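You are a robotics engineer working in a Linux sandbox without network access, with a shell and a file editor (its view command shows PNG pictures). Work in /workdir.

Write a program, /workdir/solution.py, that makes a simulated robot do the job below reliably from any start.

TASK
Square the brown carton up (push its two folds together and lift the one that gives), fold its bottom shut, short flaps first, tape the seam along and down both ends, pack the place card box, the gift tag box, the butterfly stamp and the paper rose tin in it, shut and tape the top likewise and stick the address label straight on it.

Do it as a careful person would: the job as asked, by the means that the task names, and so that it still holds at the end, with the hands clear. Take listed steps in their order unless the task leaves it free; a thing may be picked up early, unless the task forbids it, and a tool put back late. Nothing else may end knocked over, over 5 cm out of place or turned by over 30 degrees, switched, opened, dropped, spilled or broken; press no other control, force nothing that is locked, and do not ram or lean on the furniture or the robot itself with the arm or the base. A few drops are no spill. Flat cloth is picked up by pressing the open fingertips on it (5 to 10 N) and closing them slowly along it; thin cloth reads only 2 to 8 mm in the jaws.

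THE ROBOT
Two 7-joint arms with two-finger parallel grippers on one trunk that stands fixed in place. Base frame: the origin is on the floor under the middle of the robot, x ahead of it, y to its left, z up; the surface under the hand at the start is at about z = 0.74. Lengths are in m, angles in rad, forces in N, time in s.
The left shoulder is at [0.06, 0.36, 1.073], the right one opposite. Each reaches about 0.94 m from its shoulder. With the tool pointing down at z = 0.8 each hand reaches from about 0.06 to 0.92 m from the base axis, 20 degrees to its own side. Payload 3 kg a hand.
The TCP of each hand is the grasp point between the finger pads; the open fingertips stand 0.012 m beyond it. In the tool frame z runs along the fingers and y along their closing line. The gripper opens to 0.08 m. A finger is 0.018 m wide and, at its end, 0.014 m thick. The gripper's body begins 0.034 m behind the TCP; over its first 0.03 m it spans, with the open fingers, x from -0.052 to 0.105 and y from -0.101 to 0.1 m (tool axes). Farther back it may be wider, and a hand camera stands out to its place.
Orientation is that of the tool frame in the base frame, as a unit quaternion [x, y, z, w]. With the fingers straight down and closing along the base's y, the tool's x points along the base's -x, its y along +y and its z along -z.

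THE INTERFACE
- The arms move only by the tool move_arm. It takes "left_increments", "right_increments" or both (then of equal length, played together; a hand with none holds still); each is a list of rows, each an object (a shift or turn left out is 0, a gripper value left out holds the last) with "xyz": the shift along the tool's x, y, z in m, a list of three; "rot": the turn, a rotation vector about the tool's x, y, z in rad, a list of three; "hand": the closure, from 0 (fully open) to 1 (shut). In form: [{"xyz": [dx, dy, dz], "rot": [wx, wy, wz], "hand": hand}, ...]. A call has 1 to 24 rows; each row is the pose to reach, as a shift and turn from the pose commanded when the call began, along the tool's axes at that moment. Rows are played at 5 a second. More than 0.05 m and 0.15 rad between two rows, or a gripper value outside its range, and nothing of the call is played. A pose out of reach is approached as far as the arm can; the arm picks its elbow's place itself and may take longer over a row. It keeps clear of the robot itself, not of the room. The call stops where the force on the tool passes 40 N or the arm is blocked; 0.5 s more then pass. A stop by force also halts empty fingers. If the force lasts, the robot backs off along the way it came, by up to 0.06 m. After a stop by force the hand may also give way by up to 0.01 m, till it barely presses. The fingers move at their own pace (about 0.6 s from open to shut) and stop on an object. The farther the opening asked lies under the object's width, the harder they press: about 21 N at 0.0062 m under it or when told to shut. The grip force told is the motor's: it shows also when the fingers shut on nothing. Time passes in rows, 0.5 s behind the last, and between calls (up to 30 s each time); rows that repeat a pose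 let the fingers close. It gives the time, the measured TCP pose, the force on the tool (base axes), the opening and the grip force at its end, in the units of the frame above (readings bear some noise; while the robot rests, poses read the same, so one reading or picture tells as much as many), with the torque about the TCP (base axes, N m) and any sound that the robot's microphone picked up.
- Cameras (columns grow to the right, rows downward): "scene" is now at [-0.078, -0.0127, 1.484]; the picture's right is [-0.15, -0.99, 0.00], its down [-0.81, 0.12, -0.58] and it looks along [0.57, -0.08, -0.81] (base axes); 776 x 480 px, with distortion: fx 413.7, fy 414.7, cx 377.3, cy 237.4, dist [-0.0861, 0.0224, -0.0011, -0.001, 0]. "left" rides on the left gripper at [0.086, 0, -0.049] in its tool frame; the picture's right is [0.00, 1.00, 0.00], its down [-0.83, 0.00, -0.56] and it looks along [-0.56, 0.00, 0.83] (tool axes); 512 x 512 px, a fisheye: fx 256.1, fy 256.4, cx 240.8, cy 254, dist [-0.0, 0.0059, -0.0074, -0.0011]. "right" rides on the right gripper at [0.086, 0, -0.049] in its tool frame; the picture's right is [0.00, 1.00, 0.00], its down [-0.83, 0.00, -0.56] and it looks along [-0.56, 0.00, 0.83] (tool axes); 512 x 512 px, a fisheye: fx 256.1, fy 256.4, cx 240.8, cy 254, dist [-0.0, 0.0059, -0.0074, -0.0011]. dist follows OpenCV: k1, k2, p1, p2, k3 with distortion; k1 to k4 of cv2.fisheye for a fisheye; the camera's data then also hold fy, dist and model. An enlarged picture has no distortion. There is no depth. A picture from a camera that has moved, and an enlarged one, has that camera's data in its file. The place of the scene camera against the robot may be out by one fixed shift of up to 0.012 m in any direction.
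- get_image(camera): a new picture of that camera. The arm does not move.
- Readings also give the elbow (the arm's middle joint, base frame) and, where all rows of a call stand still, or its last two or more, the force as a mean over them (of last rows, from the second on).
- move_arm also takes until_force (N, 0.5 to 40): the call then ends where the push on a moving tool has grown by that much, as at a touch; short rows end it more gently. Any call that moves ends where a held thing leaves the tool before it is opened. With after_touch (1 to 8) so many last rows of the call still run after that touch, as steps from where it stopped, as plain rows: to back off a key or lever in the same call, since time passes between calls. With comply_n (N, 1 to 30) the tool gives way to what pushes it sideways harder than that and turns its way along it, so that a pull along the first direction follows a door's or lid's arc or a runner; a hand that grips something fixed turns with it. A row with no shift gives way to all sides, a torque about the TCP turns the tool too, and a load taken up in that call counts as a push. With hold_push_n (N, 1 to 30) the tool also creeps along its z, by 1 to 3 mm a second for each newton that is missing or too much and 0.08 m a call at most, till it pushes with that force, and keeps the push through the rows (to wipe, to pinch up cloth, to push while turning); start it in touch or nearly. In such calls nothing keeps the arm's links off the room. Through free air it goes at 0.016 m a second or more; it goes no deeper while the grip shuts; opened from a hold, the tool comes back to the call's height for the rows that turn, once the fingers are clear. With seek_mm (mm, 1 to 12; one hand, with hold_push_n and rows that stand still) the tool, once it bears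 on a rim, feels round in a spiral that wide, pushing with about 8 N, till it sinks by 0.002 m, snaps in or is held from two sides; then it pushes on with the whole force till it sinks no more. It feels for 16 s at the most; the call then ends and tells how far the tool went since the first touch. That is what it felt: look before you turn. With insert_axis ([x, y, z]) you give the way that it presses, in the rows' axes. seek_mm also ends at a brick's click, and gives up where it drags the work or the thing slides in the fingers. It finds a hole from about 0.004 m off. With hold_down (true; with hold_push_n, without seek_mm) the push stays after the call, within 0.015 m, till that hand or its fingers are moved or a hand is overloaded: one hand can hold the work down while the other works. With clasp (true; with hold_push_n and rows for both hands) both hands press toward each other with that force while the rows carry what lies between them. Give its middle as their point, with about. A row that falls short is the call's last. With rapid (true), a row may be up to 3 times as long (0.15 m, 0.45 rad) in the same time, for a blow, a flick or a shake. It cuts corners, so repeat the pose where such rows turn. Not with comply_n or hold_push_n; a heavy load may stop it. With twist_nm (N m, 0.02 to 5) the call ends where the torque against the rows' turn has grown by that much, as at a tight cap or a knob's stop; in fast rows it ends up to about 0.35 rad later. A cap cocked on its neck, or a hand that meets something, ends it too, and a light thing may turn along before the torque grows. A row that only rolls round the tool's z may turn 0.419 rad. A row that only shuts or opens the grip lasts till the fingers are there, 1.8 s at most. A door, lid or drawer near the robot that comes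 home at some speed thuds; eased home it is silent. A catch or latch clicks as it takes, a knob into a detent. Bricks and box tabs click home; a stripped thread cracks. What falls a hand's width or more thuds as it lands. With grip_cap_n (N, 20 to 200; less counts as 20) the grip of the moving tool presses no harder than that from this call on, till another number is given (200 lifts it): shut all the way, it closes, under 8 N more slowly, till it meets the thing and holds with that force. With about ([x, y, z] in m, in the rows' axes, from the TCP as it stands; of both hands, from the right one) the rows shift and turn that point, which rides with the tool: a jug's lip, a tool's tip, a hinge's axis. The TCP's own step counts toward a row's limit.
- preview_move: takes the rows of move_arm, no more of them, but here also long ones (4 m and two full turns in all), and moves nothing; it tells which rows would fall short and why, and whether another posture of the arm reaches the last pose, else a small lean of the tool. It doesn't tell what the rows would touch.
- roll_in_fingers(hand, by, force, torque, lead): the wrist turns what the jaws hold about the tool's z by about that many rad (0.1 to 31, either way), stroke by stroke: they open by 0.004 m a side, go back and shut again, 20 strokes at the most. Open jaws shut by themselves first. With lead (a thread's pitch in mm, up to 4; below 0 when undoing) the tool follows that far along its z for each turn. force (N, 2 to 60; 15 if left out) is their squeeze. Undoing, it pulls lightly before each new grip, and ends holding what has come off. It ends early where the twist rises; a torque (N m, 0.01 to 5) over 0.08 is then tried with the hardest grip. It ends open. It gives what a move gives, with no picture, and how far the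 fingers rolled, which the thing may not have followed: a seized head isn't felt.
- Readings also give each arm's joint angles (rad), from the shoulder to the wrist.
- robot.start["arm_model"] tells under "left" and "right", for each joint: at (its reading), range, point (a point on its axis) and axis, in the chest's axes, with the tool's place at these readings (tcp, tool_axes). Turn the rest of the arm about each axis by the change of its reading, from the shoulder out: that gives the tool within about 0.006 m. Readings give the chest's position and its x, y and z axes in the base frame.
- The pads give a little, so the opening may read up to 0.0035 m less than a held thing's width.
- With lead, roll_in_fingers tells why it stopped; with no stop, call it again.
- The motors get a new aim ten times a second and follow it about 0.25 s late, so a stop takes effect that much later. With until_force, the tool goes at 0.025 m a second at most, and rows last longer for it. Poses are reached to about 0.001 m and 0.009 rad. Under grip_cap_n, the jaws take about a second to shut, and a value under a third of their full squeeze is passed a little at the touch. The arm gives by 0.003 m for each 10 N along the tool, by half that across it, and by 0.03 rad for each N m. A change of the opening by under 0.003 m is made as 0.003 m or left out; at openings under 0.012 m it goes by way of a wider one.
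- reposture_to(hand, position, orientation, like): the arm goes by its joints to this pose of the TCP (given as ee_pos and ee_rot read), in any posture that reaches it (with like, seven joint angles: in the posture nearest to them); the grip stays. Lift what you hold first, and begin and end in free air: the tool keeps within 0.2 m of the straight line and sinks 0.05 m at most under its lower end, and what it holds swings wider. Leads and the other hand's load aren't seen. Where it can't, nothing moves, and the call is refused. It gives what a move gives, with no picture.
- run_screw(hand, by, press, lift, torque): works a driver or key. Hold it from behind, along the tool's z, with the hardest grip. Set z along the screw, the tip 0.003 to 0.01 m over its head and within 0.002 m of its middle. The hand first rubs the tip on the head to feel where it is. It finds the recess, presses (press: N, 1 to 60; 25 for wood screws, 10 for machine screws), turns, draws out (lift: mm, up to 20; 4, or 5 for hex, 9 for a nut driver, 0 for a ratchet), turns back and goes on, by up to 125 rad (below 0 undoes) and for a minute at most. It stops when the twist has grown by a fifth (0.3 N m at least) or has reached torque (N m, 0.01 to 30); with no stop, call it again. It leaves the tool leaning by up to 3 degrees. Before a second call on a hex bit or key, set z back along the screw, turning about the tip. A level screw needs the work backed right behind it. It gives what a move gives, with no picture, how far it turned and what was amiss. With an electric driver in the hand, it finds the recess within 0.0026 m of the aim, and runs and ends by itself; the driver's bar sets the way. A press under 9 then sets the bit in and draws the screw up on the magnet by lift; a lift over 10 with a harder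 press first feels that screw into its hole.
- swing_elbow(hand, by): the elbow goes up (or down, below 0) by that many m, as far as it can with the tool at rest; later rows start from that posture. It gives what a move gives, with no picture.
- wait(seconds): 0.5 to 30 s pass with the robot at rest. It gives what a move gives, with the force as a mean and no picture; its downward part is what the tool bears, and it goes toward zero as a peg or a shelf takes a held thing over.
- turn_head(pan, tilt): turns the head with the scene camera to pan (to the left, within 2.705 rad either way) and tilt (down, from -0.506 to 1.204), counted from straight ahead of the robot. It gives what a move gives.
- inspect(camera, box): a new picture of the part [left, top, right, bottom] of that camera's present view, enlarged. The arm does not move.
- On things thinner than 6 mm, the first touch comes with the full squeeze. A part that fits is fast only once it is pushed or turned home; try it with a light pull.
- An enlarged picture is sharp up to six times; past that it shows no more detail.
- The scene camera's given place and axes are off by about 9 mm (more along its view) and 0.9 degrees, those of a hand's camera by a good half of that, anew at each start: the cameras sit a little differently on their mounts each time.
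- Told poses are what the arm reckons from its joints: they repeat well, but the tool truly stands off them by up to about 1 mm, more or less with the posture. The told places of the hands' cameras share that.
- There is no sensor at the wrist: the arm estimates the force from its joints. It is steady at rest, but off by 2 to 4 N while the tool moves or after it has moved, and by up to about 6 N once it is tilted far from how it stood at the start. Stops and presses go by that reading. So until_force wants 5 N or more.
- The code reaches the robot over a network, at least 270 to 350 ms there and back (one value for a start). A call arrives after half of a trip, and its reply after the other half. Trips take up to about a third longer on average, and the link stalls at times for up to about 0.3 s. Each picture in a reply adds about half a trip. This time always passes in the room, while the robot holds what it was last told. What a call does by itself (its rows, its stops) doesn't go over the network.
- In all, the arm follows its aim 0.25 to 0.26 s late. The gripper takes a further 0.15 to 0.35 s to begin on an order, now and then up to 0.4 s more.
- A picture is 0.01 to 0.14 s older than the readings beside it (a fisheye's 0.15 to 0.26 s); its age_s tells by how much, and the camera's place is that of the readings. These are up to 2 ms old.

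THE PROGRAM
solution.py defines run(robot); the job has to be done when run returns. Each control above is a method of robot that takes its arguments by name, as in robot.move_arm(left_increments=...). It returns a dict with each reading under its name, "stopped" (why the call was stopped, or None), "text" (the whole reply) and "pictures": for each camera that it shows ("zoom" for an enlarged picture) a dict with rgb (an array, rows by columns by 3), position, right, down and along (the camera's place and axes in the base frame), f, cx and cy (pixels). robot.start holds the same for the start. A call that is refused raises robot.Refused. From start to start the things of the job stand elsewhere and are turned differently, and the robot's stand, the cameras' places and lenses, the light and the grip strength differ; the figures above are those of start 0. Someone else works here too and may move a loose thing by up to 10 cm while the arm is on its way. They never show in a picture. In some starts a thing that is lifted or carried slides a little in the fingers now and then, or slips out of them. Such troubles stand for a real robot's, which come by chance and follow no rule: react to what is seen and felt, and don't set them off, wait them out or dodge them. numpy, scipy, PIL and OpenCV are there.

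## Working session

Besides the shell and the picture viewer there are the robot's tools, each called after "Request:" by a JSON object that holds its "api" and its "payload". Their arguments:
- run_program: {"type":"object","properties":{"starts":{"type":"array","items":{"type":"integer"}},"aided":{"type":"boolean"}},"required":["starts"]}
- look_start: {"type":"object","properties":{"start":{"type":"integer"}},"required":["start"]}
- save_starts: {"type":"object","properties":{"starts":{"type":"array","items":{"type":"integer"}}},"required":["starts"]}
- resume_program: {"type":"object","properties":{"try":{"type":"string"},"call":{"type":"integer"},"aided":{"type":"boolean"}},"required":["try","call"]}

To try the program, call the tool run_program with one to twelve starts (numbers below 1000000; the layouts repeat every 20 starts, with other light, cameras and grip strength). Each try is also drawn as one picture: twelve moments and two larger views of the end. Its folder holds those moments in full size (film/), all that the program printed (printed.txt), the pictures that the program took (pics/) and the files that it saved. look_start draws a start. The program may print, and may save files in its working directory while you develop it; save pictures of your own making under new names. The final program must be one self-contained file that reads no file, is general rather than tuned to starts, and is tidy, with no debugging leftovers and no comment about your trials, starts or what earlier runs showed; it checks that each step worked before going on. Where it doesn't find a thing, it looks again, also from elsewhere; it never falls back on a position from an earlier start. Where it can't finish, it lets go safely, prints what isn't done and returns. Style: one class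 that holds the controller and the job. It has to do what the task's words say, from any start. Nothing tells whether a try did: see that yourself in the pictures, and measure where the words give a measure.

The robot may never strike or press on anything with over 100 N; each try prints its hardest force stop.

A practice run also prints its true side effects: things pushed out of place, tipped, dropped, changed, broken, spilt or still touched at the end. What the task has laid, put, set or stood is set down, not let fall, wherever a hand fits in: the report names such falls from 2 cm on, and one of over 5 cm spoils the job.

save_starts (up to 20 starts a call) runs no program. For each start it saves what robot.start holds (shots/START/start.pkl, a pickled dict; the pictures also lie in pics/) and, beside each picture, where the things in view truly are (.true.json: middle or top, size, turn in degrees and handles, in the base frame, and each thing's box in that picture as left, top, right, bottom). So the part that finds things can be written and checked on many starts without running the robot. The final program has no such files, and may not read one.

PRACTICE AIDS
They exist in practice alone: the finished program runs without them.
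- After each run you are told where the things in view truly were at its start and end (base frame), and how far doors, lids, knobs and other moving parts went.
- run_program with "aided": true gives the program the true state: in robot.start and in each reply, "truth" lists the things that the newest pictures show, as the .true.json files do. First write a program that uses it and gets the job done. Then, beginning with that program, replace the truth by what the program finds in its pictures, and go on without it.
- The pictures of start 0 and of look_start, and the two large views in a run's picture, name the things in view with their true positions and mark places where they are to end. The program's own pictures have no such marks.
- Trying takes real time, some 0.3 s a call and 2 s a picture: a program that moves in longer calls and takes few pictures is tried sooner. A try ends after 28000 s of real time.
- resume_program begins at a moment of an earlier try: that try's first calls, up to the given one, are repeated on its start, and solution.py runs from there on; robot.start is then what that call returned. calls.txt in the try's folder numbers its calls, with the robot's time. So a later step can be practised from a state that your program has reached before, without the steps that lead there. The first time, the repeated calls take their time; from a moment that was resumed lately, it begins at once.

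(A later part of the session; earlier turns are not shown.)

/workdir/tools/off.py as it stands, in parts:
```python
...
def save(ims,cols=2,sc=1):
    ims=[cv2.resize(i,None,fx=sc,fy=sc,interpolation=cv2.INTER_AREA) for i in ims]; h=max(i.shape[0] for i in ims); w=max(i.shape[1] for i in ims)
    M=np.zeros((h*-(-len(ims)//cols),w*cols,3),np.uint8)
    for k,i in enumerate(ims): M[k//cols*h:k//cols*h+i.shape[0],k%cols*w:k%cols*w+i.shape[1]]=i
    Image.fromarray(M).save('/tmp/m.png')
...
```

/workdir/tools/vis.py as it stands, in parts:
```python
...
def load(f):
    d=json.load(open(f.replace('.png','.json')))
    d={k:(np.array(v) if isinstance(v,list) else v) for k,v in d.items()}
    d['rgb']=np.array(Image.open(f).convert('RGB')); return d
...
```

Request:
{"api": "run_program", "payload": {"starts": [200,201,202,203,204,205,206,207,208,209]}}

```text
start 200: the program ran to its end; ended at 1335 s after 608 calls; force stops 0; side effects: none; picture: runs/097_start200/film.png
truly, at the start (base frame, m): brown carton middle [0.365, 0.015, 0.742], turned -88.0 degrees; place card box middle [0.489, 0.374, 0.762], turned -8.0 degrees; brown carton inside top [0.32, 0.013, 0.818], turned -88.0 degrees; gift tag box middle [0.582, 0.364, 0.76], turned -8.0 degrees; butterfly stamp middle [0.471, 0.243, 0.759], turned -3.0 degrees; paper rose tin middle [0.564, 0.23, 0.762], turned -8.0 degrees; address label middle [0.44, -0.511, 0.815], turned -108.0 degrees; brown carton back top flap middle [0.458, -0.132, 0.751], turned to 0.0 degrees (shut 90.0, open 0.0); brown carton back wall middle [0.369, -0.135, 0.751], turned to 178.0 degrees (shut 90.0, open 0.0); brown carton front top flap middle [0.453, 0.017, 0.742], turned to 0.0 degrees (shut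 90.0, open 0.0); carton leaflet middle [0.714, -0.139, 0.873], turned -89.0 degrees; brown carton left top flap middle [0.448, 0.052, 0.748], turned to 0.0 degrees (shut 90.0, open 0.0); order board middle [0.527, 0.306, 0.743], turned -8.0 degrees; brown carton left wall middle [0.363, 0.05, 0.748], turned to 2.0 degrees (shut 90.0, open 0.0); brown carton back bottom flap middle [0.28, -0.138, 0.751], turned to 0.0 degrees (shut 90.0, open 0.0); red parcel tape gun middle [0.404, -0.316, 0.769], turned 3.0 degrees
truly, at the end (base frame, m): brown carton middle [0.492, 0.005, 0.792], turned -108.0 degrees; paper rose tin middle [0.399, 0.03, 0.819], turned 154.0 degrees; address label middle [0.452, 0.015, 0.845], turned -18.0 degrees; label feeder middle [0.464, -0.519, 0.777], turned -108.0 degrees; order board middle [0.527, 0.306, 0.743], turned -8.0 degrees; red parcel tape gun middle [0.406, -0.324, 0.769], turned -4.0 degrees; carton leaflet middle [0.722, -0.137, 0.873], turned -87.0 degrees; brown carton left top flap middle [0.442, 0.096, 0.839], turned to 90.0 degrees (shut 90.0, open 0.0); brown carton left wall middle [0.452, 0.132, 0.792], turned to 87.5 degrees (shut 90.0, open 0.0)
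truly, parts that move: brown carton back top flap turns from 90 (shut) to 0 (open) degrees: 0 at the start, -86.7 to 90.3 on the way, 90.1 at the end; brown carton back wall turns from 90 (shut) to 0 (open) degrees: 178 at the start, 45 to 178 on the way, 92.5 at the end; brown carton front top flap turns from 90 (shut) to 0 (open) degrees: 0 at the start, -87.9 to 90.3 on the way, 90.3 at the end; brown carton left top flap turns from 90 (shut) to 0 (open) degrees: 0 at the start, 0 to 165.2 on the way, 90 at the end; brown carton left wall turns from 90 (shut) to 0 (open) degrees: 2 at the start, 2 to 135 on the way, 87.5 at the end; brown carton back bottom flap turns from 90 (shut) to 0 (open) degrees: 0 at the start, 0 to 90.3 on the way, 90 at the end; brown carton right top flap turns from 90 (shut) to 0 (open) degrees: -0 at the start, -0 to 171.2 on the way, 91.1 at the end; brown carton right wall turns from 90 (shut) to 0 (open) degrees: 2 at the start, 2 to 135 on the way, 87.5 at the end
Trouble: the gun slipped out of the right hand.
The job is done.

start 201: the program ran to its end; ended at 1233 s after 547 calls; force stops 0; side effects: none; picture: runs/097_start201/film.png
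truly, at the start (base frame, m): brown carton middle [0.48, 0.11, 0.742], turned -83.0 degrees; place card box middle [0.427, 0.485, 0.762], turned 32.0 degrees; brown carton inside top [0.436, 0.104, 0.818], turned -83.0 degrees; gift tag box middle [0.506, 0.536, 0.76], turned 32.0 degrees; butterfly stamp middle [0.497, 0.372, 0.759], turned 37.0 degrees; paper rose tin middle [0.577, 0.421, 0.762], turned 32.0 degrees; address label middle [0.504, -0.389, 0.815], turned -130.0 degrees; order board middle [0.5, 0.456, 0.743], turned 32.0 degrees; brown carton back wall middle [0.499, -0.039, 0.751], turned to 178.0 degrees (shut 90.0, open 0.0); brown carton back top flap middle [0.587, -0.028, 0.751], turned to 0.0 degrees (shut 90.0, open 0.0); brown carton back bottom flap middle [0.411, -0.05, 0.751], turned to 0.0 degrees (shut 90.0, open 0.0); brown carton front top flap middle [0.568, 0.121, 0.742], turned to 0.0 degrees (shut 90.0, open 0.0); carton leaflet middle [0.797, 0.002, 0.873], turned -103.0 degrees; red parcel tape gun middle [0.475, -0.219, 0.769], turned 0.0 degrees; brown carton left wall middle [0.476, 0.145, 0.748], turned to 2.0 degrees (shut 90.0, open 0.0); brown carton left top flap middle [0.56, 0.155, 0.748], turned to 0.0 degrees (shut 90.0, open 0.0)
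truly, at the end (base frame, m): brown carton middle [0.571, 0.121, 0.792], turned -107.0 degrees; paper rose tin middle [0.484, 0.143, 0.819], turned -151.0 degrees; address label middle [0.529, 0.128, 0.845], turned -17.0 degrees; label feeder middle [0.524, -0.406, 0.777], turned -129.0 degrees; brown carton left top flap middle [0.52, 0.211, 0.839], turned to 90.0 degrees (shut 90.0, open 0.0); brown carton left wall middle [0.53, 0.248, 0.792], turned to 87.5 degrees (shut 90.0, open 0.0); order board middle [0.5, 0.456, 0.743], turned 32.0 degrees; brown carton front top flap middle [0.535, 0.132, 0.843], turned to 90.3 degrees (shut 90.0, open 0.0); red parcel tape gun middle [0.494, -0.22, 0.769], turned -4.0 degrees; brown carton back top flap middle [0.459, 0.149, 0.843], turned to 90.1 degrees (shut 90.0, open 0.0); brown carton back wall middle [0.423, 0.161, 0.792], turned to 92.5 degrees (shut 90.0, open 0.0); brown carton right top flap middle [0.473, 0.071, 0.839], turned to 91.0 degrees (shut 90.0, open 0.0); brown carton front bottom flap middle [0.535, 0.132, 0.742], turned to 90.0 degrees (shut 90.0, open 0.0); brown carton back bottom flap middle [0.459, 0.149, 0.742], turned to 90.0 degrees (shut 90.0, open 0.0)
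truly, parts that move: brown carton back wall turns from 90 (shut) to 0 (open) degrees: 178 at the start, 46.2 to 178 on the way, 92.5 at the end; brown carton back top flap turns from 90 (shut) to 0 (open) degrees: 0 at the start, -86.7 to 90.3 on the way, 90.1 at the end; brown carton back bottom flap turns from 90 (shut) to 0 (open) degrees: 0 at the start, 0 to 90.3 on the way, 90 at the end; brown carton front top flap turns from 90 (shut) to 0 (open) degrees: 0 at the start, -87 to 90.3 on the way, 90.3 at the end; brown carton left wall turns from 90 (shut) to 0 (open) degrees: 2 at the start, 2 to 133.8 on the way, 87.5 at the end; brown carton left top flap turns from 90 (shut) to 0 (open) degrees: 0 at the start, 0 to 163.8 on the way, 90 at the end; brown carton front bottom flap turns from 90 (shut) to 0 (open) degrees: 0 at the start, 0 to 90.3 on the way, 90 at the end; brown carton right bottom flap turns from 90 (shut) to 0 (open) degrees: -0 at the start, -0 to 165.8 on the way, 89.7 at the end
The job is done.

start 202: the program ran to its end; ended at 1172 s after 543 calls; force stops 0; side effects: none; picture: runs/097_start202/film.png
truly, at the start (base frame, m): brown carton middle [0.574, 0.091, 0.742], turned -74.0 degrees; place card box middle [0.564, 0.462, 0.762], turned -24.0 degrees; brown carton inside top [0.531, 0.079, 0.818], turned -74.0 degrees; gift tag box middle [0.651, 0.426, 0.76], turned -24.0 degrees; butterfly stamp middle [0.511, 0.341, 0.759], turned -19.0 degrees; paper rose tin middle [0.597, 0.303, 0.762], turned -24.0 degrees; address label middle [0.543, -0.468, 0.815], turned -89.0 degrees; brown carton back bottom flap middle [0.53, -0.078, 0.751], turned to 0.0 degrees (shut 90.0, open 0.0); brown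 carton back wall middle [0.616, -0.053, 0.751], turned to 178.0 degrees (shut 90.0, open 0.0); red parcel tape gun middle [0.572, -0.292, 0.769], turned -2.0 degrees; brown carton back top flap middle [0.701, -0.029, 0.751], turned to 0.0 degrees (shut 90.0, open 0.0); brown carton front bottom flap middle [0.489, 0.066, 0.742], turned to 0.0 degrees (shut 90.0, open 0.0); brown carton left bottom flap middle [0.483, 0.101, 0.748], turned to 0.0 degrees (shut 90.0, open 0.0); brown carton left wall middle [0.565, 0.125, 0.748], turned to 2.0 degrees (shut 90.0, open 0.0); order board middle [0.582, 0.386, 0.743], turned -24.0 degrees; brown carton front top flap middle [0.66, 0.115, 0.742], turned to 0.0 degrees (shut 90.0, open 0.0)
truly, at the end (base frame, m): brown carton middle [0.623, 0.059, 0.792], turned -107.0 degrees; paper rose tin middle [0.534, 0.082, 0.82], turned 108.0 degrees; address label middle [0.585, 0.072, 0.845], turned -17.0 degrees; label feeder middle [0.569, -0.468, 0.777], turned -89.0 degrees; order board middle [0.582, 0.386, 0.743], turned -24.0 degrees; red parcel tape gun middle [0.577, -0.267, 0.769], turned 2.0 degrees; brown carton left top flap middle [0.572, 0.15, 0.839], turned to 90.0 degrees (shut 90.0, open 0.0); brown carton left wall middle [0.583, 0.187, 0.792], turned to 88.0 degrees (shut 90.0, open 0.0); brown carton back top flap middle [0.512, 0.089, 0.843], turned to 90.1 degrees (shut 90.0, open 0.0); brown carton front top flap middle [0.587, 0.071, 0.843], turned to 90.3 degrees (shut 90.0, open 0.0); brown carton back wall middle [0.475, 0.101, 0.793], turned to 92.0 degrees (shut 90.0, open 0.0)
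truly, parts that move: brown carton back bottom flap turns from 90 (shut) to 0 (open) degrees: 0 at the start, 0 to 90.3 on the way, 89.9 at the end; brown carton back wall turns from 90 (shut) to 0 (open) degrees: 178 at the start, 45.6 to 178 on the way, 92 at the end; brown carton back top flap turns from 90 (shut) to 0 (open) degrees: 0 at the start, -87 to 90.3 on the way, 90.1 at the end; brown carton front bottom flap turns from 90 (shut) to 0 (open) degrees: 0 at the start, 0 to 90.4 on the way, 89.9 at the end; brown carton left bottom flap turns from 90 (shut) to 0 (open) degrees: 0 at the start, 0 to 172 on the way, 89.7 at the end; brown carton left wall turns from 90 (shut) to 0 (open) degrees: 2 at the start, 2 to 134.4 on the way, 88 at the end; brown carton front top flap turns from 90 (shut) to 0 (open) degrees: 0 at the start, -86.6 to 90.3 on the way, 90.3 at the end; brown carton left top flap turns from 90 (shut) to 0 (open) degrees: 0 at the start, 0 to 162.4 on the way, 90 at the end
The job is done.

start 203: the program ran to its end; ended at 1170 s after 542 calls; force stops 0; side effects: none; picture: runs/097_start203/film.png
truly, at the start (base frame, m): brown carton middle [0.606, 0.066, 0.742], turned -86.0 degrees; place card box middle [0.649, 0.363, 0.762], turned 68.0 degrees; brown carton inside top [0.562, 0.063, 0.818], turned -86.0 degrees; gift tag box middle [0.681, 0.451, 0.76], turned 68.0 degrees; butterfly stamp middle [0.771, 0.313, 0.759], turned 73.0 degrees; paper rose tin middle [0.807, 0.4, 0.762], turned 68.0 degrees; address label middle [0.58, -0.53, 0.815], turned -54.0 degrees; brown carton back bottom flap middle [0.528, -0.09, 0.751], turned to 0.0 degrees (shut 90.0, open 0.0); brown carton back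 wall middle [0.616, -0.084, 0.751], turned to 178.0 degrees (shut 90.0, open 0.0); brown carton back top flap middle [0.705, -0.078, 0.751], turned to 0.0 degrees (shut 90.0, open 0.0); red parcel tape gun middle [0.657, -0.337, 0.769], turned 0.0 degrees; brown carton front bottom flap middle [0.518, 0.06, 0.742], turned to 0.0 degrees (shut 90.0, open 0.0); brown carton left bottom flap middle [0.519, 0.095, 0.748], turned to 0.0 degrees (shut 90.0, open 0.0); brown carton left wall middle [0.604, 0.101, 0.748], turned to 2.0 degrees (shut 90.0, open 0.0); brown carton front top flap middle [0.695, 0.072, 0.742], turned to 0.0 degrees (shut 90.0, open 0.0); order board middle [0.724, 0.383, 0.743], turned 68.0 degrees
truly, at the end (base frame, m): brown carton middle [0.644, 0.03, 0.792], turned -107.0 degrees; paper rose tin middle [0.552, 0.053, 0.82], turned -39.0 degrees; address label middle [0.603, 0.042, 0.845], turned -17.0 degrees; label feeder middle [0.601, -0.515, 0.777], turned -54.0 degrees; red parcel tape gun middle [0.651, -0.307, 0.769], turned 0.0 degrees; order board middle [0.724, 0.383, 0.743], turned 68.0 degrees; brown carton left top flap middle [0.592, 0.121, 0.839], turned to 89.9 degrees (shut 90.0, open 0.0); brown carton left wall middle [0.602, 0.158, 0.792], turned to 88.8 degrees (shut 90.0, open 0.0); brown carton back top flap middle [0.532, 0.061, 0.843], turned to 90.1 degrees (shut 90.0, open 0.0); brown carton front top flap middle [0.607, 0.041, 0.843], turned to 90.2 degrees (shut 90.0, open 0.0); brown carton back wall middle [0.496, 0.072, 0.793], turned to 91.2 degrees (shut 90.0, open 0.0)
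truly, parts that move: brown carton back bottom flap turns from 90 (shut) to 0 (open) degrees: 0 at the start, 0 to 90.3 on the way, 89.9 at the end; brown carton back wall turns from 90 (shut) to 0 (open) degrees: 178 at the start, 45 to 178 on the way, 91.2 at the end; brown carton back top flap turns from 90 (shut) to 0 (open) degrees: 0 at the start, -87.3 to 90.3 on the way, 90.1 at the end; brown carton front bottom flap turns from 90 (shut) to 0 (open) degrees: 0 at the start, 0 to 90.3 on the way, 89.9 at the end; brown carton left bottom flap turns from 90 (shut) to 0 (open) degrees: 0 at the start, 0 to 172 on the way, 89.7 at the end; brown carton left wall turns from 90 (shut) to 0 (open) degrees: 2 at the start, 2 to 135 on the way, 88.8 at the end; brown carton front top flap turns from 90 (shut) to 0 (open) degrees: 0 at the start, -86.6 to 90.3 on the way, 90.2 at the end; brown carton right wall turns from 90 (shut) to 0 (open) degrees: 2 at the start, 2 to 89.6 on the way, 88.8 at the end
The job is done.

start 204: the program ran to its end; ended at 1163 s after 538 calls; force stops 0; side effects: none; picture: runs/097_start204/film.png
truly, at the start (base frame, m): brown carton middle [0.508, 0.092, 0.742], turned -71.0 degrees; place card box middle [0.559, 0.461, 0.762], turned 29.0 degrees; brown carton inside top [0.465, 0.077, 0.818], turned -71.0 degrees; gift tag box middle [0.64, 0.509, 0.76], turned 29.0 degrees; butterfly stamp middle [0.623, 0.346, 0.759], turned 34.0 degrees; paper rose tin middle [0.706, 0.391, 0.762], turned 29.0 degrees; address label middle [0.627, -0.475, 0.815], turned -59.0 degrees; brown carton back wall middle [0.556, -0.05, 0.751], turned to 178.0 degrees (shut 90.0, open 0.0); brown carton back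 bottom flap middle [0.472, -0.079, 0.751], turned to 0.0 degrees (shut 90.0, open 0.0); brown carton back top flap middle [0.64, -0.021, 0.751], turned to 0.0 degrees (shut 90.0, open 0.0); order board middle [0.631, 0.43, 0.743], turned 29.0 degrees; brown carton front bottom flap middle [0.424, 0.063, 0.742], turned to 0.0 degrees (shut 90.0, open 0.0); red parcel tape gun middle [0.582, -0.285, 0.769], turned 5.0 degrees; brown carton left wall middle [0.496, 0.125, 0.748], turned to 2.0 degrees (shut 90.0, open 0.0); brown carton left bottom flap middle [0.416, 0.097, 0.748], turned to 0.0 degrees (shut 90.0, open 0.0); brown carton front top flap middle [0.592, 0.12, 0.742], turned to 0.0 degrees (shut 90.0, open 0.0)
truly, at the end (base frame, m): brown carton middle [0.591, 0.083, 0.792], turned -108.0 degrees; paper rose tin middle [0.504, 0.104, 0.819], turned -154.0 degrees; address label middle [0.554, 0.092, 0.845], turned -19.0 degrees; label feeder middle [0.649, -0.462, 0.777], turned -59.0 degrees; red parcel tape gun middle [0.586, -0.295, 0.769], turned 5.0 degrees; brown carton left top flap middle [0.542, 0.173, 0.839], turned to 90.0 degrees (shut 90.0, open 0.0); order board middle [0.631, 0.43, 0.743], turned 29.0 degrees; brown carton left wall middle [0.552, 0.21, 0.792], turned to 87.5 degrees (shut 90.0, open 0.0); brown carton front top flap middle [0.555, 0.094, 0.843], turned to 90.3 degrees (shut 90.0, open 0.0); brown carton back top flap middle [0.48, 0.112, 0.843], turned to 90.1 degrees (shut 90.0, open 0.0); brown carton back wall middle [0.443, 0.124, 0.793], turned to 92.5 degrees (shut 90.0, open 0.0)
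truly, parts that move: brown carton back wall turns from 90 (shut) to 0 (open) degrees: 178 at the start, 45.3 to 178 on the way, 92.5 at the end; brown carton back bottom flap turns from 90 (shut) to 0 (open) degrees: 0 at the start, -1.5 to 90.3 on the way, 89.9 at the end; brown carton back top flap turns from 90 (shut) to 0 (open) degrees: 0 at the start, -86.6 to 90.4 on the way, 90.1 at the end; brown carton front bottom flap turns from 90 (shut) to 0 (open) degrees: 0 at the start, -1.5 to 90.3 on the way, 90 at the end; brown carton left wall turns from 90 (shut) to 0 (open) degrees: 2 at the start, 2 to 134.7 on the way, 87.5 at the end; brown carton left bottom flap turns from 90 (shut) to 0 (open) degrees: 0 at the start, 0 to 168.5 on the way, 89.7 at the end; brown carton front top flap turns from 90 (shut) to 0 (open) degrees: 0 at the start, -87.3 to 90.3 on the way, 90.3 at the end; brown carton left top flap turns from 90 (shut) to 0 (open) degrees: 0 at the start, 0 to 166.4 on the way, 90 at the end
The job is done.

start 205: the program ran to its end; ended at 1220 s after 561 calls; force stops 0; side effects: none; picture: runs/097_start205/film.png
truly, at the start (base frame, m): brown carton middle [0.494, 0.221, 0.742], turned -97.0 degrees; place card box middle [0.544, 0.445, 0.762], turned -170.0 degrees; brown carton inside top [0.449, 0.227, 0.818], turned -97.0 degrees; gift tag box middle [0.452, 0.427, 0.76], turned -170.0 degrees; butterfly stamp middle [0.522, 0.576, 0.759], turned -165.0 degrees; paper rose tin middle [0.429, 0.56, 0.762], turned -170.0 degrees; address label middle [0.433, -0.347, 0.815], turned -128.0 degrees; brown carton back wall middle [0.476, 0.073, 0.751], turned to 178.0 degrees (shut 90.0, open 0.0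); brown carton back top flap middle [0.564, 0.062, 0.751], turned to 0.0 degrees (shut 90.0, open 0.0); brown carton back bottom flap middle [0.387, 0.083, 0.751], turned to 0.0 degrees (shut 90.0, open 0.0); red parcel tape gun middle [0.504, -0.174, 0.769], turned 10.0 degrees; brown carton front top flap middle [0.582, 0.211, 0.742], turned to 0.0 degrees (shut 90.0, open 0.0); brown carton front bottom flap middle [0.405, 0.232, 0.742], turned to 0.0 degrees (shut 90.0, open 0.0); brown carton left wall middle [0.498, 0.256, 0.748], turned to 2.0 degrees (shut 90.0, open 0.0); order board middle [0.488, 0.499, 0.743], turned -170.0 degrees; brown carton left top flap middle [0.582, 0.246, 0.748], turned to 0.0 degrees (shut 90.0, open 0.0)
truly, at the end (base frame, m): brown carton middle [0.571, 0.14, 0.792], turned -108.0 degrees; address label middle [0.531, 0.147, 0.845], turned 162.0 degrees; brown carton left top flap middle [0.521, 0.23, 0.839], turned to 90.0 degrees (shut 90.0, open 0.0); brown carton left wall middle [0.531, 0.267, 0.792], turned to 87.5 degrees (shut 90.0, open 0.0); label feeder middle [0.454, -0.363, 0.777], turned -128.0 degrees; brown carton front top flap middle [0.535, 0.151, 0.843], turned to 90.3 degrees (shut 90.0, open 0.0); brown carton back top flap middle [0.459, 0.169, 0.843], turned to 90.1 degrees (shut 90.0, open 0.0); order board middle [0.487, 0.499, 0.743], turned -170.0 degrees; red parcel tape gun middle [0.506, -0.175, 0.769], turned 10.0 degrees; carton leaflet middle [0.797, 0.157, 0.873], turned -86.0 degrees; brown carton back wall middle [0.423, 0.18, 0.792], turned to 92.5 degrees (shut 90.0, open 0.0); brown carton right top flap middle [0.473, 0.09, 0.839], turned to 90.0 degrees (shut 90.0, open 0.0);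 tea towel middle [0.745, -0.636, 0.756], its own corners [[0.72, -0.563, 0.741], [0.617, -0.659, 0.741], [0.862, -0.689, 0.744], [0.793, -0.521, 0.742]], 28% lying open; brown carton back bottom flap middle [0.459, 0.169, 0.742], turned to 90.0 degrees (shut 90.0, open 0.0)
truly, parts that move: brown carton back wall turns from 90 (shut) to 0 (open) degrees: 178 at the start, 45 to 178 on the way, 92.5 at the end; brown carton back top flap turns from 90 (shut) to 0 (open) degrees: 0 at the start, -87.1 to 90.3 on the way, 90.1 at the end; brown carton back bottom flap turns from 90 (shut) to 0 (open) degrees: 0 at the start, 0 to 90.3 on the way, 90 at the end; brown carton front top flap turns from 90 (shut) to 0 (open) degrees: 0 at the start, -86.5 to 90.3 on the way, 90.3 at the end; brown carton front bottom flap turns from 90 (shut) to 0 (open) degrees: 0 at the start, 0 to 90.3 on the way, 90 at the end; brown carton left wall turns from 90 (shut) to 0 (open) degrees: 2 at the start, 2 to 135 on the way, 87.5 at the end; brown carton left top flap turns from 90 (shut) to 0 (open) degrees: 0 at the start, 0 to 165.3 on the way, 90 at the end; brown carton left bottom flap turns from 90 (shut) to 0 (open) degrees: 0 at the start, 0 to 166.5 on the way, 89.7 at the end
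The job is done.

start 206: the program ran to its end; ended at 1181 s after 560 calls; force stops 0; side effects: none; picture: runs/097_start206/film.png
truly, at the start (base frame, m): brown carton middle [0.59, 0.061, 0.742], turned -88.0 degrees; place card box middle [0.641, 0.423, 0.762], turned -14.0 degrees; brown carton inside top [0.545, 0.06, 0.818], turned -88.0 degrees; gift tag box middle [0.733, 0.404, 0.76], turned -14.0 degrees; butterfly stamp middle [0.61, 0.295, 0.759], turned -9.0 degrees; paper rose tin middle [0.701, 0.272, 0.762], turned -14.0 degrees; address label middle [0.587, -0.505, 0.815], turned -124.0 degrees; brown carton back bottom flap middle [0.505, -0.091, 0.751], turned to 0.0 degrees (shut 90.0, open 0.0); brown carton back wall middle [0.594, -0.088, 0.751], turned to 178.0 degrees (shut 90.0, open 0.0); order board middle [0.672, 0.352, 0.743], turned -14.0 degrees; brown carton back top flap middle [0.683, -0.086, 0.751], turned to 0.0 degrees (shut 90.0, open 0.0); brown carton front bottom flap middle [0.501, 0.059, 0.742], turned to 0.0 degrees (shut 90.0, open 0.0); brown carton left bottom flap middle [0.504, 0.094, 0.748], turned to 0.0 degrees (shut 90.0, open 0.0); brown carton left wall middle [0.589, 0.096, 0.748], turned to 2.0 degrees (shut 90.0, open 0.0); red parcel tape gun middle [0.623, -0.334, 0.769], turned -1.0 degrees; brown carton front top flap middle [0.679, 0.064, 0.742], turned to 0.0 degrees (shut 90.0, open 0.0)
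truly, at the end (base frame, m): brown carton middle [0.641, 0.019, 0.792], turned -109.0 degrees; paper rose tin middle [0.549, 0.045, 0.82], turned 162.0 degrees; address label middle [0.599, 0.026, 0.845], turned -18.0 degrees; label feeder middle [0.608, -0.519, 0.777], turned -124.0 degrees; red parcel tape gun middle [0.624, -0.309, 0.769], turned 7.0 degrees; order board middle [0.672, 0.352, 0.743], turned -14.0 degrees; brown carton left top flap middle [0.593, 0.11, 0.839], turned to 90.0 degrees (shut 90.0, open 0.0); brown carton left wall middle [0.604, 0.146, 0.792], turned to 87.5 degrees (shut 90.0, open 0.0); brown carton back top flap middle [0.53, 0.05, 0.843], turned to 90.1 degrees (shut 90.0, open 0.0); brown carton front top flap middle [0.605, 0.031, 0.843], turned to 90.3 degrees (shut 90.0, open 0.0); brown carton right top flap middle [0.542, -0.029, 0.839], turned to 90.5 degrees (shut 90.0, open 0.0); brown carton right wall middle [0.531, -0.065, 0.792], turned to 87.5 degrees (shut 90.0, open 0.0)
truly, parts that move: brown carton back bottom flap turns from 90 (shut) to 0 (open) degrees: 0 at the start, -1.4 to 90.3 on the way, 89.9 at the end; brown carton back wall turns from 90 (shut) to 0 (open) degrees: 178 at the start, 45.8 to 178 on the way, 92.5 at the end; brown carton back top flap turns from 90 (shut) to 0 (open) degrees: 0 at the start, -88.5 to 90.3 on the way, 90.1 at the end; brown carton front bottom flap turns from 90 (shut) to 0 (open) degrees: 0 at the start, -1.1 to 90.3 on the way, 90 at the end; brown carton left bottom flap turns from 90 (shut) to 0 (open) degrees: 0 at the start, 0 to 167 on the way, 89.7 at the end; brown carton left wall turns from 90 (shut) to 0 (open) degrees: 2 at the start, 2 to 134.2 on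 the way, 87.5 at the end; brown carton front top flap turns from 90 (shut) to 0 (open) degrees: 0 at the start, -86.3 to 90.3 on the way, 90.3 at the end; brown carton right wall turns from 90 (shut) to 0 (open) degrees: 2 at the start, 2 to 89.9 on the way, 87.5 at the end
Trouble: the place card box slipped out of the left hand.
The job is done.

start 207: the program ran to its end; ended at 1219 s after 546 calls; force stops 0; side effects: none; picture: runs/097_start207/film.png
truly, at the start (base frame, m): brown carton middle [0.51, 0.07, 0.742], turned -90.0 degrees; place card box middle [0.523, 0.368, 0.762], turned 101.0 degrees; brown carton inside top [0.465, 0.07, 0.818], turned -90.0 degrees; gift tag box middle [0.502, 0.46, 0.76], turned 101.0 degrees; butterfly stamp middle [0.653, 0.393, 0.759], turned 106.0 degrees; paper rose tin middle [0.635, 0.486, 0.762], turned 101.0 degrees; address label middle [0.544, -0.435, 0.815], turned -90.0 degrees; carton leaflet middle [0.83, -0.02, 0.873], turned -90.0 degrees; brown carton back top flap middle [0.599, -0.08, 0.751], turned to 0.0 degrees (shut 90.0, open 0.0); brown carton back wall middle [0.51, -0.08, 0.751], turned to 178.0 degrees (shut 90.0, open 0.0); order board middle [0.575, 0.426, 0.743], turned 101.0 degrees; red parcel tape gun middle [0.53, -0.29, 0.769], turned 0.0 degrees; brown carton front top flap middle [0.599, 0.07, 0.742], turned to 0.0 degrees (shut 90.0, open 0.0); brown carton left top flap middle [0.595, 0.105, 0.748], turned to 0.0 degrees (shut 90.0, open 0.0); brown carton back bottom flap middle [0.421, -0.08, 0.751], turned to 0.0 degrees (shut 90.0, open 0.0); brown carton left wall middle [0.51, 0.105, 0.748], turned to 2.0 degrees (shut 90.0, open 0.0)
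truly, at the end (base frame, m): brown carton middle [0.583, 0.111, 0.792], turned -107.0 degrees; paper rose tin middle [0.494, 0.134, 0.819], turned -81.0 degrees; address label middle [0.544, 0.12, 0.845], turned -18.0 degrees; label feeder middle [0.57, -0.435, 0.777], turned -90.0 degrees; brown carton left top flap middle [0.532, 0.2, 0.839], turned to 90.0 degrees (shut 90.0, open 0.0); brown carton left wall middle [0.542, 0.237, 0.792], turned to 87.5 degrees (shut 90.0, open 0.0); order board middle [0.575, 0.426, 0.743], turned 101.0 degrees; red parcel tape gun middle [0.522, -0.247, 0.769], turned 4.0 degrees; brown carton front top flap middle [0.547, 0.122, 0.843], turned to 90.3 degrees (shut 90.0, open 0.0); brown carton back top flap middle [0.471, 0.139, 0.843], turned to 90.1 degrees (shut 90.0, open 0.0); brown carton back wall middle [0.435, 0.151, 0.792], turned to 92.5 degrees (shut 90.0, open 0.0); brown carton right top flap middle [0.485, 0.061, 0.839], turned to 90.5 degrees (shut 90.0, open 0.0); brown carton back bottom flap middle [0.471, 0.139, 0.742], turned to 90.0 degrees (shut 90.0, open 0.0)
truly, parts that move: brown carton back top flap turns from 90 (shut) to 0 (open) degrees: 0 at the start, -87.7 to 90.3 on the way, 90.1 at the end; brown carton back wall turns from 90 (shut) to 0 (open) degrees: 178 at the start, 46.2 to 178 on the way, 92.5 at the end; brown carton front top flap turns from 90 (shut) to 0 (open) degrees: 0 at the start, -87.5 to 90.3 on the way, 90.3 at the end; brown carton left top flap turns from 90 (shut) to 0 (open) degrees: 0 at the start, 0 to 167.3 on the way, 90 at the end; brown carton back bottom flap turns from 90 (shut) to 0 (open) degrees: 0 at the start, 0 to 90.3 on the way, 90 at the end;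 brown carton left wall turns from 90 (shut) to 0 (open) degrees: 2 at the start, 2 to 133.8 on the way, 87.5 at the end; brown carton left bottom flap turns from 90 (shut) to 0 (open) degrees: 0 at the start, 0 to 166.2 on the way, 89.7 at the end; brown carton right top flap turns from 90 (shut) to 0 (open) degrees: -0 at the start, -0 to 170 on the way, 90.5 at the end
The job is done.

start 208: the program ran to its end; ended at 1211 s after 546 calls; force stops 0; side effects: none; picture: runs/097_start208/film.png
truly, at the start (base frame, m): place card box middle [0.566, 0.493, 0.762], turned -17.0 degrees; brown carton inside top [0.545, 0.115, 0.818], turned -121.0 degrees; gift tag box middle [0.657, 0.468, 0.76], turned -17.0 degrees; butterfly stamp middle [0.528, 0.367, 0.759], turned -12.0 degrees; paper rose tin middle [0.618, 0.339, 0.762], turned -17.0 degrees; address label middle [0.521, -0.468, 0.815], turned -83.0 degrees; brown carton back top flap middle [0.583, -0.082, 0.751], turned to 0.0 degrees (shut 90.0, open 0.0); brown carton back wall middle [0.506, -0.037, 0.751], turned to 178.0 degrees (shut 90.0, open 0.0); red parcel tape gun middle [0.567, -0.263, 0.769], turned 7.0 degrees; order board middle [0.593, 0.42, 0.743], turned -17.0 degrees; brown carton back bottom flap middle [0.43, 0.009, 0.751], turned to 0.0 degrees (shut 90.0, open 0.0); brown carton right bottom flap middle [0.415, -0.023, 0.744], turned to -0.0 degrees (shut 90.0, open 0.0); brown carton front top flap middle [0.659, 0.047, 0.742], turned to 0.0 degrees (shut 90.0, open 0.0); brown carton left top flap middle [0.674, 0.079, 0.748], turned to 0.0 degrees (shut 90.0, open 0.0); brown carton left bottom flap middle [0.528, 0.166, 0.748], turned to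 0.0 degrees (shut 90.0, open 0.0); brown carton left wall middle [0.601, 0.122, 0.748], turned to 2.0 degrees (shut 90.0, open 0.0)
truly, at the end (base frame, m): brown carton middle [0.596, 0.065, 0.792], turned -109.0 degrees; paper rose tin middle [0.508, 0.09, 0.819], turned 160.0 degrees; address label middle [0.563, 0.085, 0.845], turned -18.0 degrees; label feeder middle [0.547, -0.465, 0.777], turned -83.0 degrees; order board middle [0.593, 0.42, 0.743], turned -17.0 degrees; red parcel tape gun middle [0.568, -0.266, 0.769], turned 7.0 degrees; brown carton left top flap middle [0.547, 0.156, 0.839], turned to 90.0 degrees (shut 90.0, open 0.0); brown carton left wall middle [0.558, 0.193, 0.792], turned to 87.5 degrees (shut 90.0, open 0.0); brown carton back top flap middle [0.485, 0.096, 0.843], turned to 90.1 degrees (shut 90.0, open 0.0); brown carton front top flap middle [0.56, 0.077, 0.843], turned to 90.3 degrees (shut 90.0, open 0.0); brown carton back wall middle [0.448, 0.108, 0.792], turned to 92.5 degrees (shut 90.0, open 0.0)
truly, parts that move: brown carton back top flap turns from 90 (shut) to 0 (open) degrees: 0 at the start, -86.8 to 90.3 on the way, 90.1 at the end; brown carton back wall turns from 90 (shut) to 0 (open) degrees: 178 at the start, 45.7 to 178 on the way, 92.5 at the end; brown carton back bottom flap turns from 90 (shut) to 0 (open) degrees: 0 at the start, 0 to 90.3 on the way, 90 at the end; brown carton right bottom flap turns from 90 (shut) to 0 (open) degrees: -0 at the start, -0 to 164 on the way, 89.7 at the end; brown carton front top flap turns from 90 (shut) to 0 (open) degrees: 0 at the start, -86.9 to 90.3 on the way, 90.3 at the end; brown carton left top flap turns from 90 (shut) to 0 (open) degrees: 0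 at the start, 0 to 165 on the way, 90 at the end; brown carton left bottom flap turns from 90 (shut) to 0 (open) degrees: 0 at the start, 0 to 169 on the way, 89.7 at the end; brown carton left wall turns from 90 (shut) to 0 (open) degrees: 2 at the start, 2 to 134.3 on the way, 87.5 at the end
The job is done.

start 209: the program ran to its end; ended at 1216 s after 541 calls; force stops 0; side effects: none; picture: runs/097_start209/film.png
truly, at the start (base frame, m): brown carton middle [0.539, 0.087, 0.742], turned -99.0 degrees; place card box middle [0.575, 0.316, 0.762], turned 173.0 degrees; brown carton inside top [0.495, 0.094, 0.818], turned -99.0 degrees; gift tag box middle [0.481, 0.324, 0.76], turned 173.0 degrees; butterfly stamp middle [0.591, 0.447, 0.759], turned 178.0 degrees; paper rose tin middle [0.497, 0.458, 0.762], turned 173.0 degrees; address label middle [0.521, -0.459, 0.815], turned -68.0 degrees; order board middle [0.536, 0.383, 0.743], turned 173.0 degrees; brown carton back wall middle [0.515, -0.061, 0.751], turned to 178.0 degrees (shut 90.0, open 0.0); brown carton back top flap middle [0.603, -0.075, 0.751], turned to 0.0 degrees (shut 90.0, open 0.0); brown carton back bottom flap middle [0.427, -0.047, 0.751], turned to 0.0 degrees (shut 90.0, open 0.0); red parcel tape gun middle [0.536, -0.279, 0.769], turned 3.0 degrees; brown carton left bottom flap middle [0.461, 0.135, 0.748], turned to 0.0 degrees (shut 90.0, open 0.0); brown carton left wall middle [0.545, 0.121, 0.748], turned to 2.0 degrees (shut 90.0, open 0.0); brown carton front bottom flap middle [0.451, 0.101, 0.742], turned to 0.0 degrees (shut 90.0, open 0.0); brown carton front top flap middle [0.627, 0.073, 0.742], turned to 0.0 degrees (shut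 90.0, open 0.0)
truly, at the end (base frame, m): brown carton middle [0.599, 0.074, 0.792], turned -107.0 degrees; paper rose tin middle [0.511, 0.097, 0.819], turned -9.0 degrees; address label middle [0.558, 0.08, 0.845], turned -18.0 degrees; label feeder middle [0.545, -0.449, 0.777], turned -68.0 degrees; brown carton left top flap middle [0.547, 0.164, 0.839], turned to 90.0 degrees (shut 90.0, open 0.0); red parcel tape gun middle [0.534, -0.271, 0.769], turned 3.0 degrees; order board middle [0.536, 0.383, 0.743], turned 173.0 degrees; brown carton left wall middle [0.557, 0.201, 0.792], turned to 88.4 degrees (shut 90.0, open 0.0); brown carton back top flap middle [0.487, 0.103, 0.843], turned to 90.1 degrees (shut 90.0, open 0.0); brown carton front top flap middle [0.562, 0.085, 0.843], turned to 90.3 degrees (shut 90.0, open 0.0); brown carton back wall middle [0.451, 0.115, 0.792], turned to 91.6 degrees (shut 90.0, open 0.0); carton leaflet middle [0.795, 0.107, 0.873], turned -99.0 degrees
truly, parts that move: brown carton back wall turns from 90 (shut) to 0 (open) degrees: 178 at the start, 46.6 to 178 on the way, 91.6 at the end; brown carton back top flap turns from 90 (shut) to 0 (open) degrees: 0 at the start, -85.5 to 90.3 on the way, 90.1 at the end; brown carton back bottom flap turns from 90 (shut) to 0 (open) degrees: 0 at the start, 0 to 90.3 on the way, 90 at the end; brown carton left bottom flap turns from 90 (shut) to 0 (open) degrees: 0 at the start, 0 to 170.2 on the way, 89.7 at the end; brown carton left wall turns from 90 (shut) to 0 (open) degrees: 2 at the start, 2 to 133.4 on the way, 88.4 at the end; brown carton front bottom flap turns from 90 (shut) to 0 (open) degrees: 0 at the start, 0 to 90.3 on the way, 90 at the end; brown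 carton front top flap turns from 90 (shut) to 0 (open) degrees: 0 at the start, -86.4 to 90.3 on the way, 90.3 at the end; brown carton left top flap turns from 90 (shut) to 0 (open) degrees: 0 at the start, 0 to 163.7 on the way, 90 at the end
The job is done.
```

View /workdir/runs/097_start200/film.png

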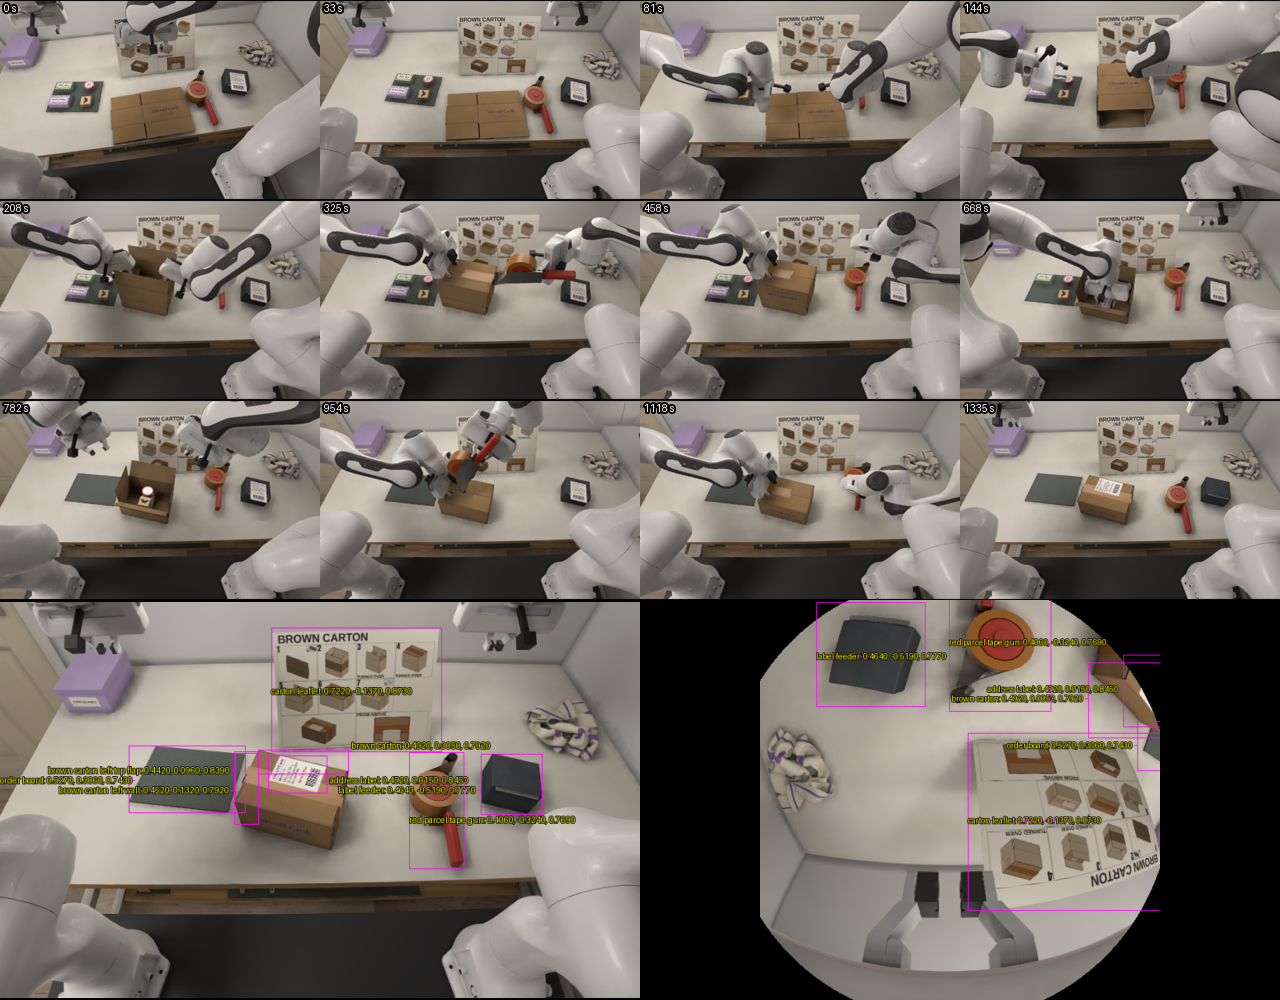

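```bash
cd /workdir && ls runs/097_start200 runs/097_start200/film; ls runs/097_start200/pics | grep png | tr '\n' ' '; cat tools/mont.py
```

```text
runs/097_start200:
calls.txt
film
film.png
pics
printed.txt
solution.py

runs/097_start200/film:
00_0s.png
01_33s.png
02_81s.png
03_144s.png
04_208s.png
05_325s.png
06_458s.png
07_668s.png
08_782s.png
09_954s.png
10_1118s.png
11_1335s.png
000_left.png 000_right.png 000_scene.png 008_scene.png 009_left.png 010_right.png 013_left.png 014_left.png 015_right.png 016_right.png 019_right.png 023_scene.png 024_scene.png 028_right.png 032_right.png 045_zoom.png 057_zoom.png 062_zoom.png 083_zoom.png 088_zoom.png 104_zoom.png 107_zoom.png 118_zoom.png 128_zoom.png 131_right.png 136_zoom.png 140_zoom.png 142_right.png 145_right.png 155_right.png 158_right.png 195_right.png 199_zoom.png 201_zoom.png 214_zoom.png 217_zoom.png 231_zoom.png 233_right.png 238_zoom.png 241_zoom.png 245_right.png 248_right.png 286_right.png 290_zoom.png 293_zoom.png 307_zoom.png 311_zoom.png 325_zoom.png 328_zoom.png 336_zoom.png 338_left.png 341_left.png 347_zoom.png 355_left.png 358_left.png 363_zoom.png 372_left.png 375_left.png 380_zoom.png 388_left.png 391_left.png 396_zoom.png 406_zoom.png 415_zoom.png 420_zoom.png 424_zoom.png 434_zoom.png 437_right.png 441_zoom.png 445_zoom.png 448_right.png 451_right.png 460_scene.png 461_zoom.png 464_right.png 468_zoom.png 471_zoom.png 474_right.png 477_right.png 514_right.png 517_zoom.png 520_zoom.png 533_zoom.png 537_zoom.png 550_zoom.png 553_right.png 558_zoom.png 561_zoom.png 564_right.png 568_right.png 604_right.png 607_zoom.png 608_zoom.png 610_right.png 613_right.png 620_zoom.png 623_right.png 631_zoom.png 636_zoom.png 651_zoom.png 665_zoom.png 666_zoom.png import sys
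from PIL import Image, ImageDraw
# usage: mont.py out cols scale files...
out=sys.argv[1]; cols=int(sys.argv[2]); sc=float(sys.argv[3]); fs=sys.argv[4:]
ims=[Image.open(f).convert('RGB') for f in fs]
ims=[i.resize((int(i.width*sc),int(i.height*sc)),Image.LANCZOS) if sc!=1 else i for i in ims]
w=max(i.width for i in ims); h=max(i.height for i in ims)
rows=(len(ims)+cols-1)//cols
M=Image.new('RGB',(w*cols,h*rows))
for k,(i,f) in enumerate(zip(ims,fs)):
    ImageDraw.Draw(i).text((3,3),f.split('/')[-1],fill=(255,0,255))
    M.paste(i,(w*(k%cols),h*(k//cols)))
M.save(out)
```

```bash
cd /workdir && cat > tools/sheet.py <<'EOF'
"""sheet.py RUN : per try, the four taped halves, the packed carton and the end."""
import sys,glob,json,numpy as np
from PIL import Image, ImageDraw
runs=sorted(glob.glob('/workdir/runs/%s_*'%sys.argv[1])); W,H=212,190
def tiles(d):
    taped=[]; zooms=sorted(glob.glob(d+'/pics/*_zoom.png'))
    for f in sorted(glob.glob(d+'/pics/*_right.json')):
        j=json.load(open(f)); j=j.get('camera',j); z=j['position'][2]
        if abs(j['right'][0])>0.9 and (abs(z-1.069)<0.006 or abs(z-0.995)<0.006): taped.append(f[:-4]+'png')
    num=lambda f:int(f.split('/')[-1][:3])
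    good=[f for k,f in enumerate(taped) if k and num(f)-num(taped[k-1])>25 and (k+1==len(taped) or num(taped[k+1])-num(f)>25) and k%2==1] if len(taped)==8 else None
    if good is None or len(good)!=4:
        good=[f for k,f in enumerate(taped) if k+1==len(taped) or sum(num(f)<num(z)<num(taped[k+1]) for z in zooms)>=5 and not any(num(f)<num(r)<num(taped[k+1]) for r in glob.glob(d+'/pics/*_right.png'))]
    out=[Image.open(f).convert('RGB').crop((70,40,420,354)) for f in good[:4]]
    lefts=[num(f) for f in glob.glob(d+'/pics/*_left.png') if num(f)<num(taped[-1])]
    after=[z for z in zooms if num(z)>max(lefts)]
    for f in (after[1],zooms[-1]):
        i=Image.open(f).convert('RGB'); w,h=i.size; out.append(i.crop((w*.27,h*.27,w*.73,h*.83)))
    return out
for part in range(0,len(runs),5):
    M=Image.new('RGB',(W*6,H*len(runs[part:part+5])))
    for r,d in enumerate(runs[part:part+5]):
        for c,i in enumerate(tiles(d)): M.paste(i.resize((W,H),Image.LANCZOS),(c*W,r*H))
        ImageDraw.Draw(M).text((3,r*H+3),d.split('start')[-1],fill=(255,0,255))
    M.save('/workdir/sheet%d.png'%(part//5))
EOF
python3 tools/sheet.py 097
```

```text
(no output)
```

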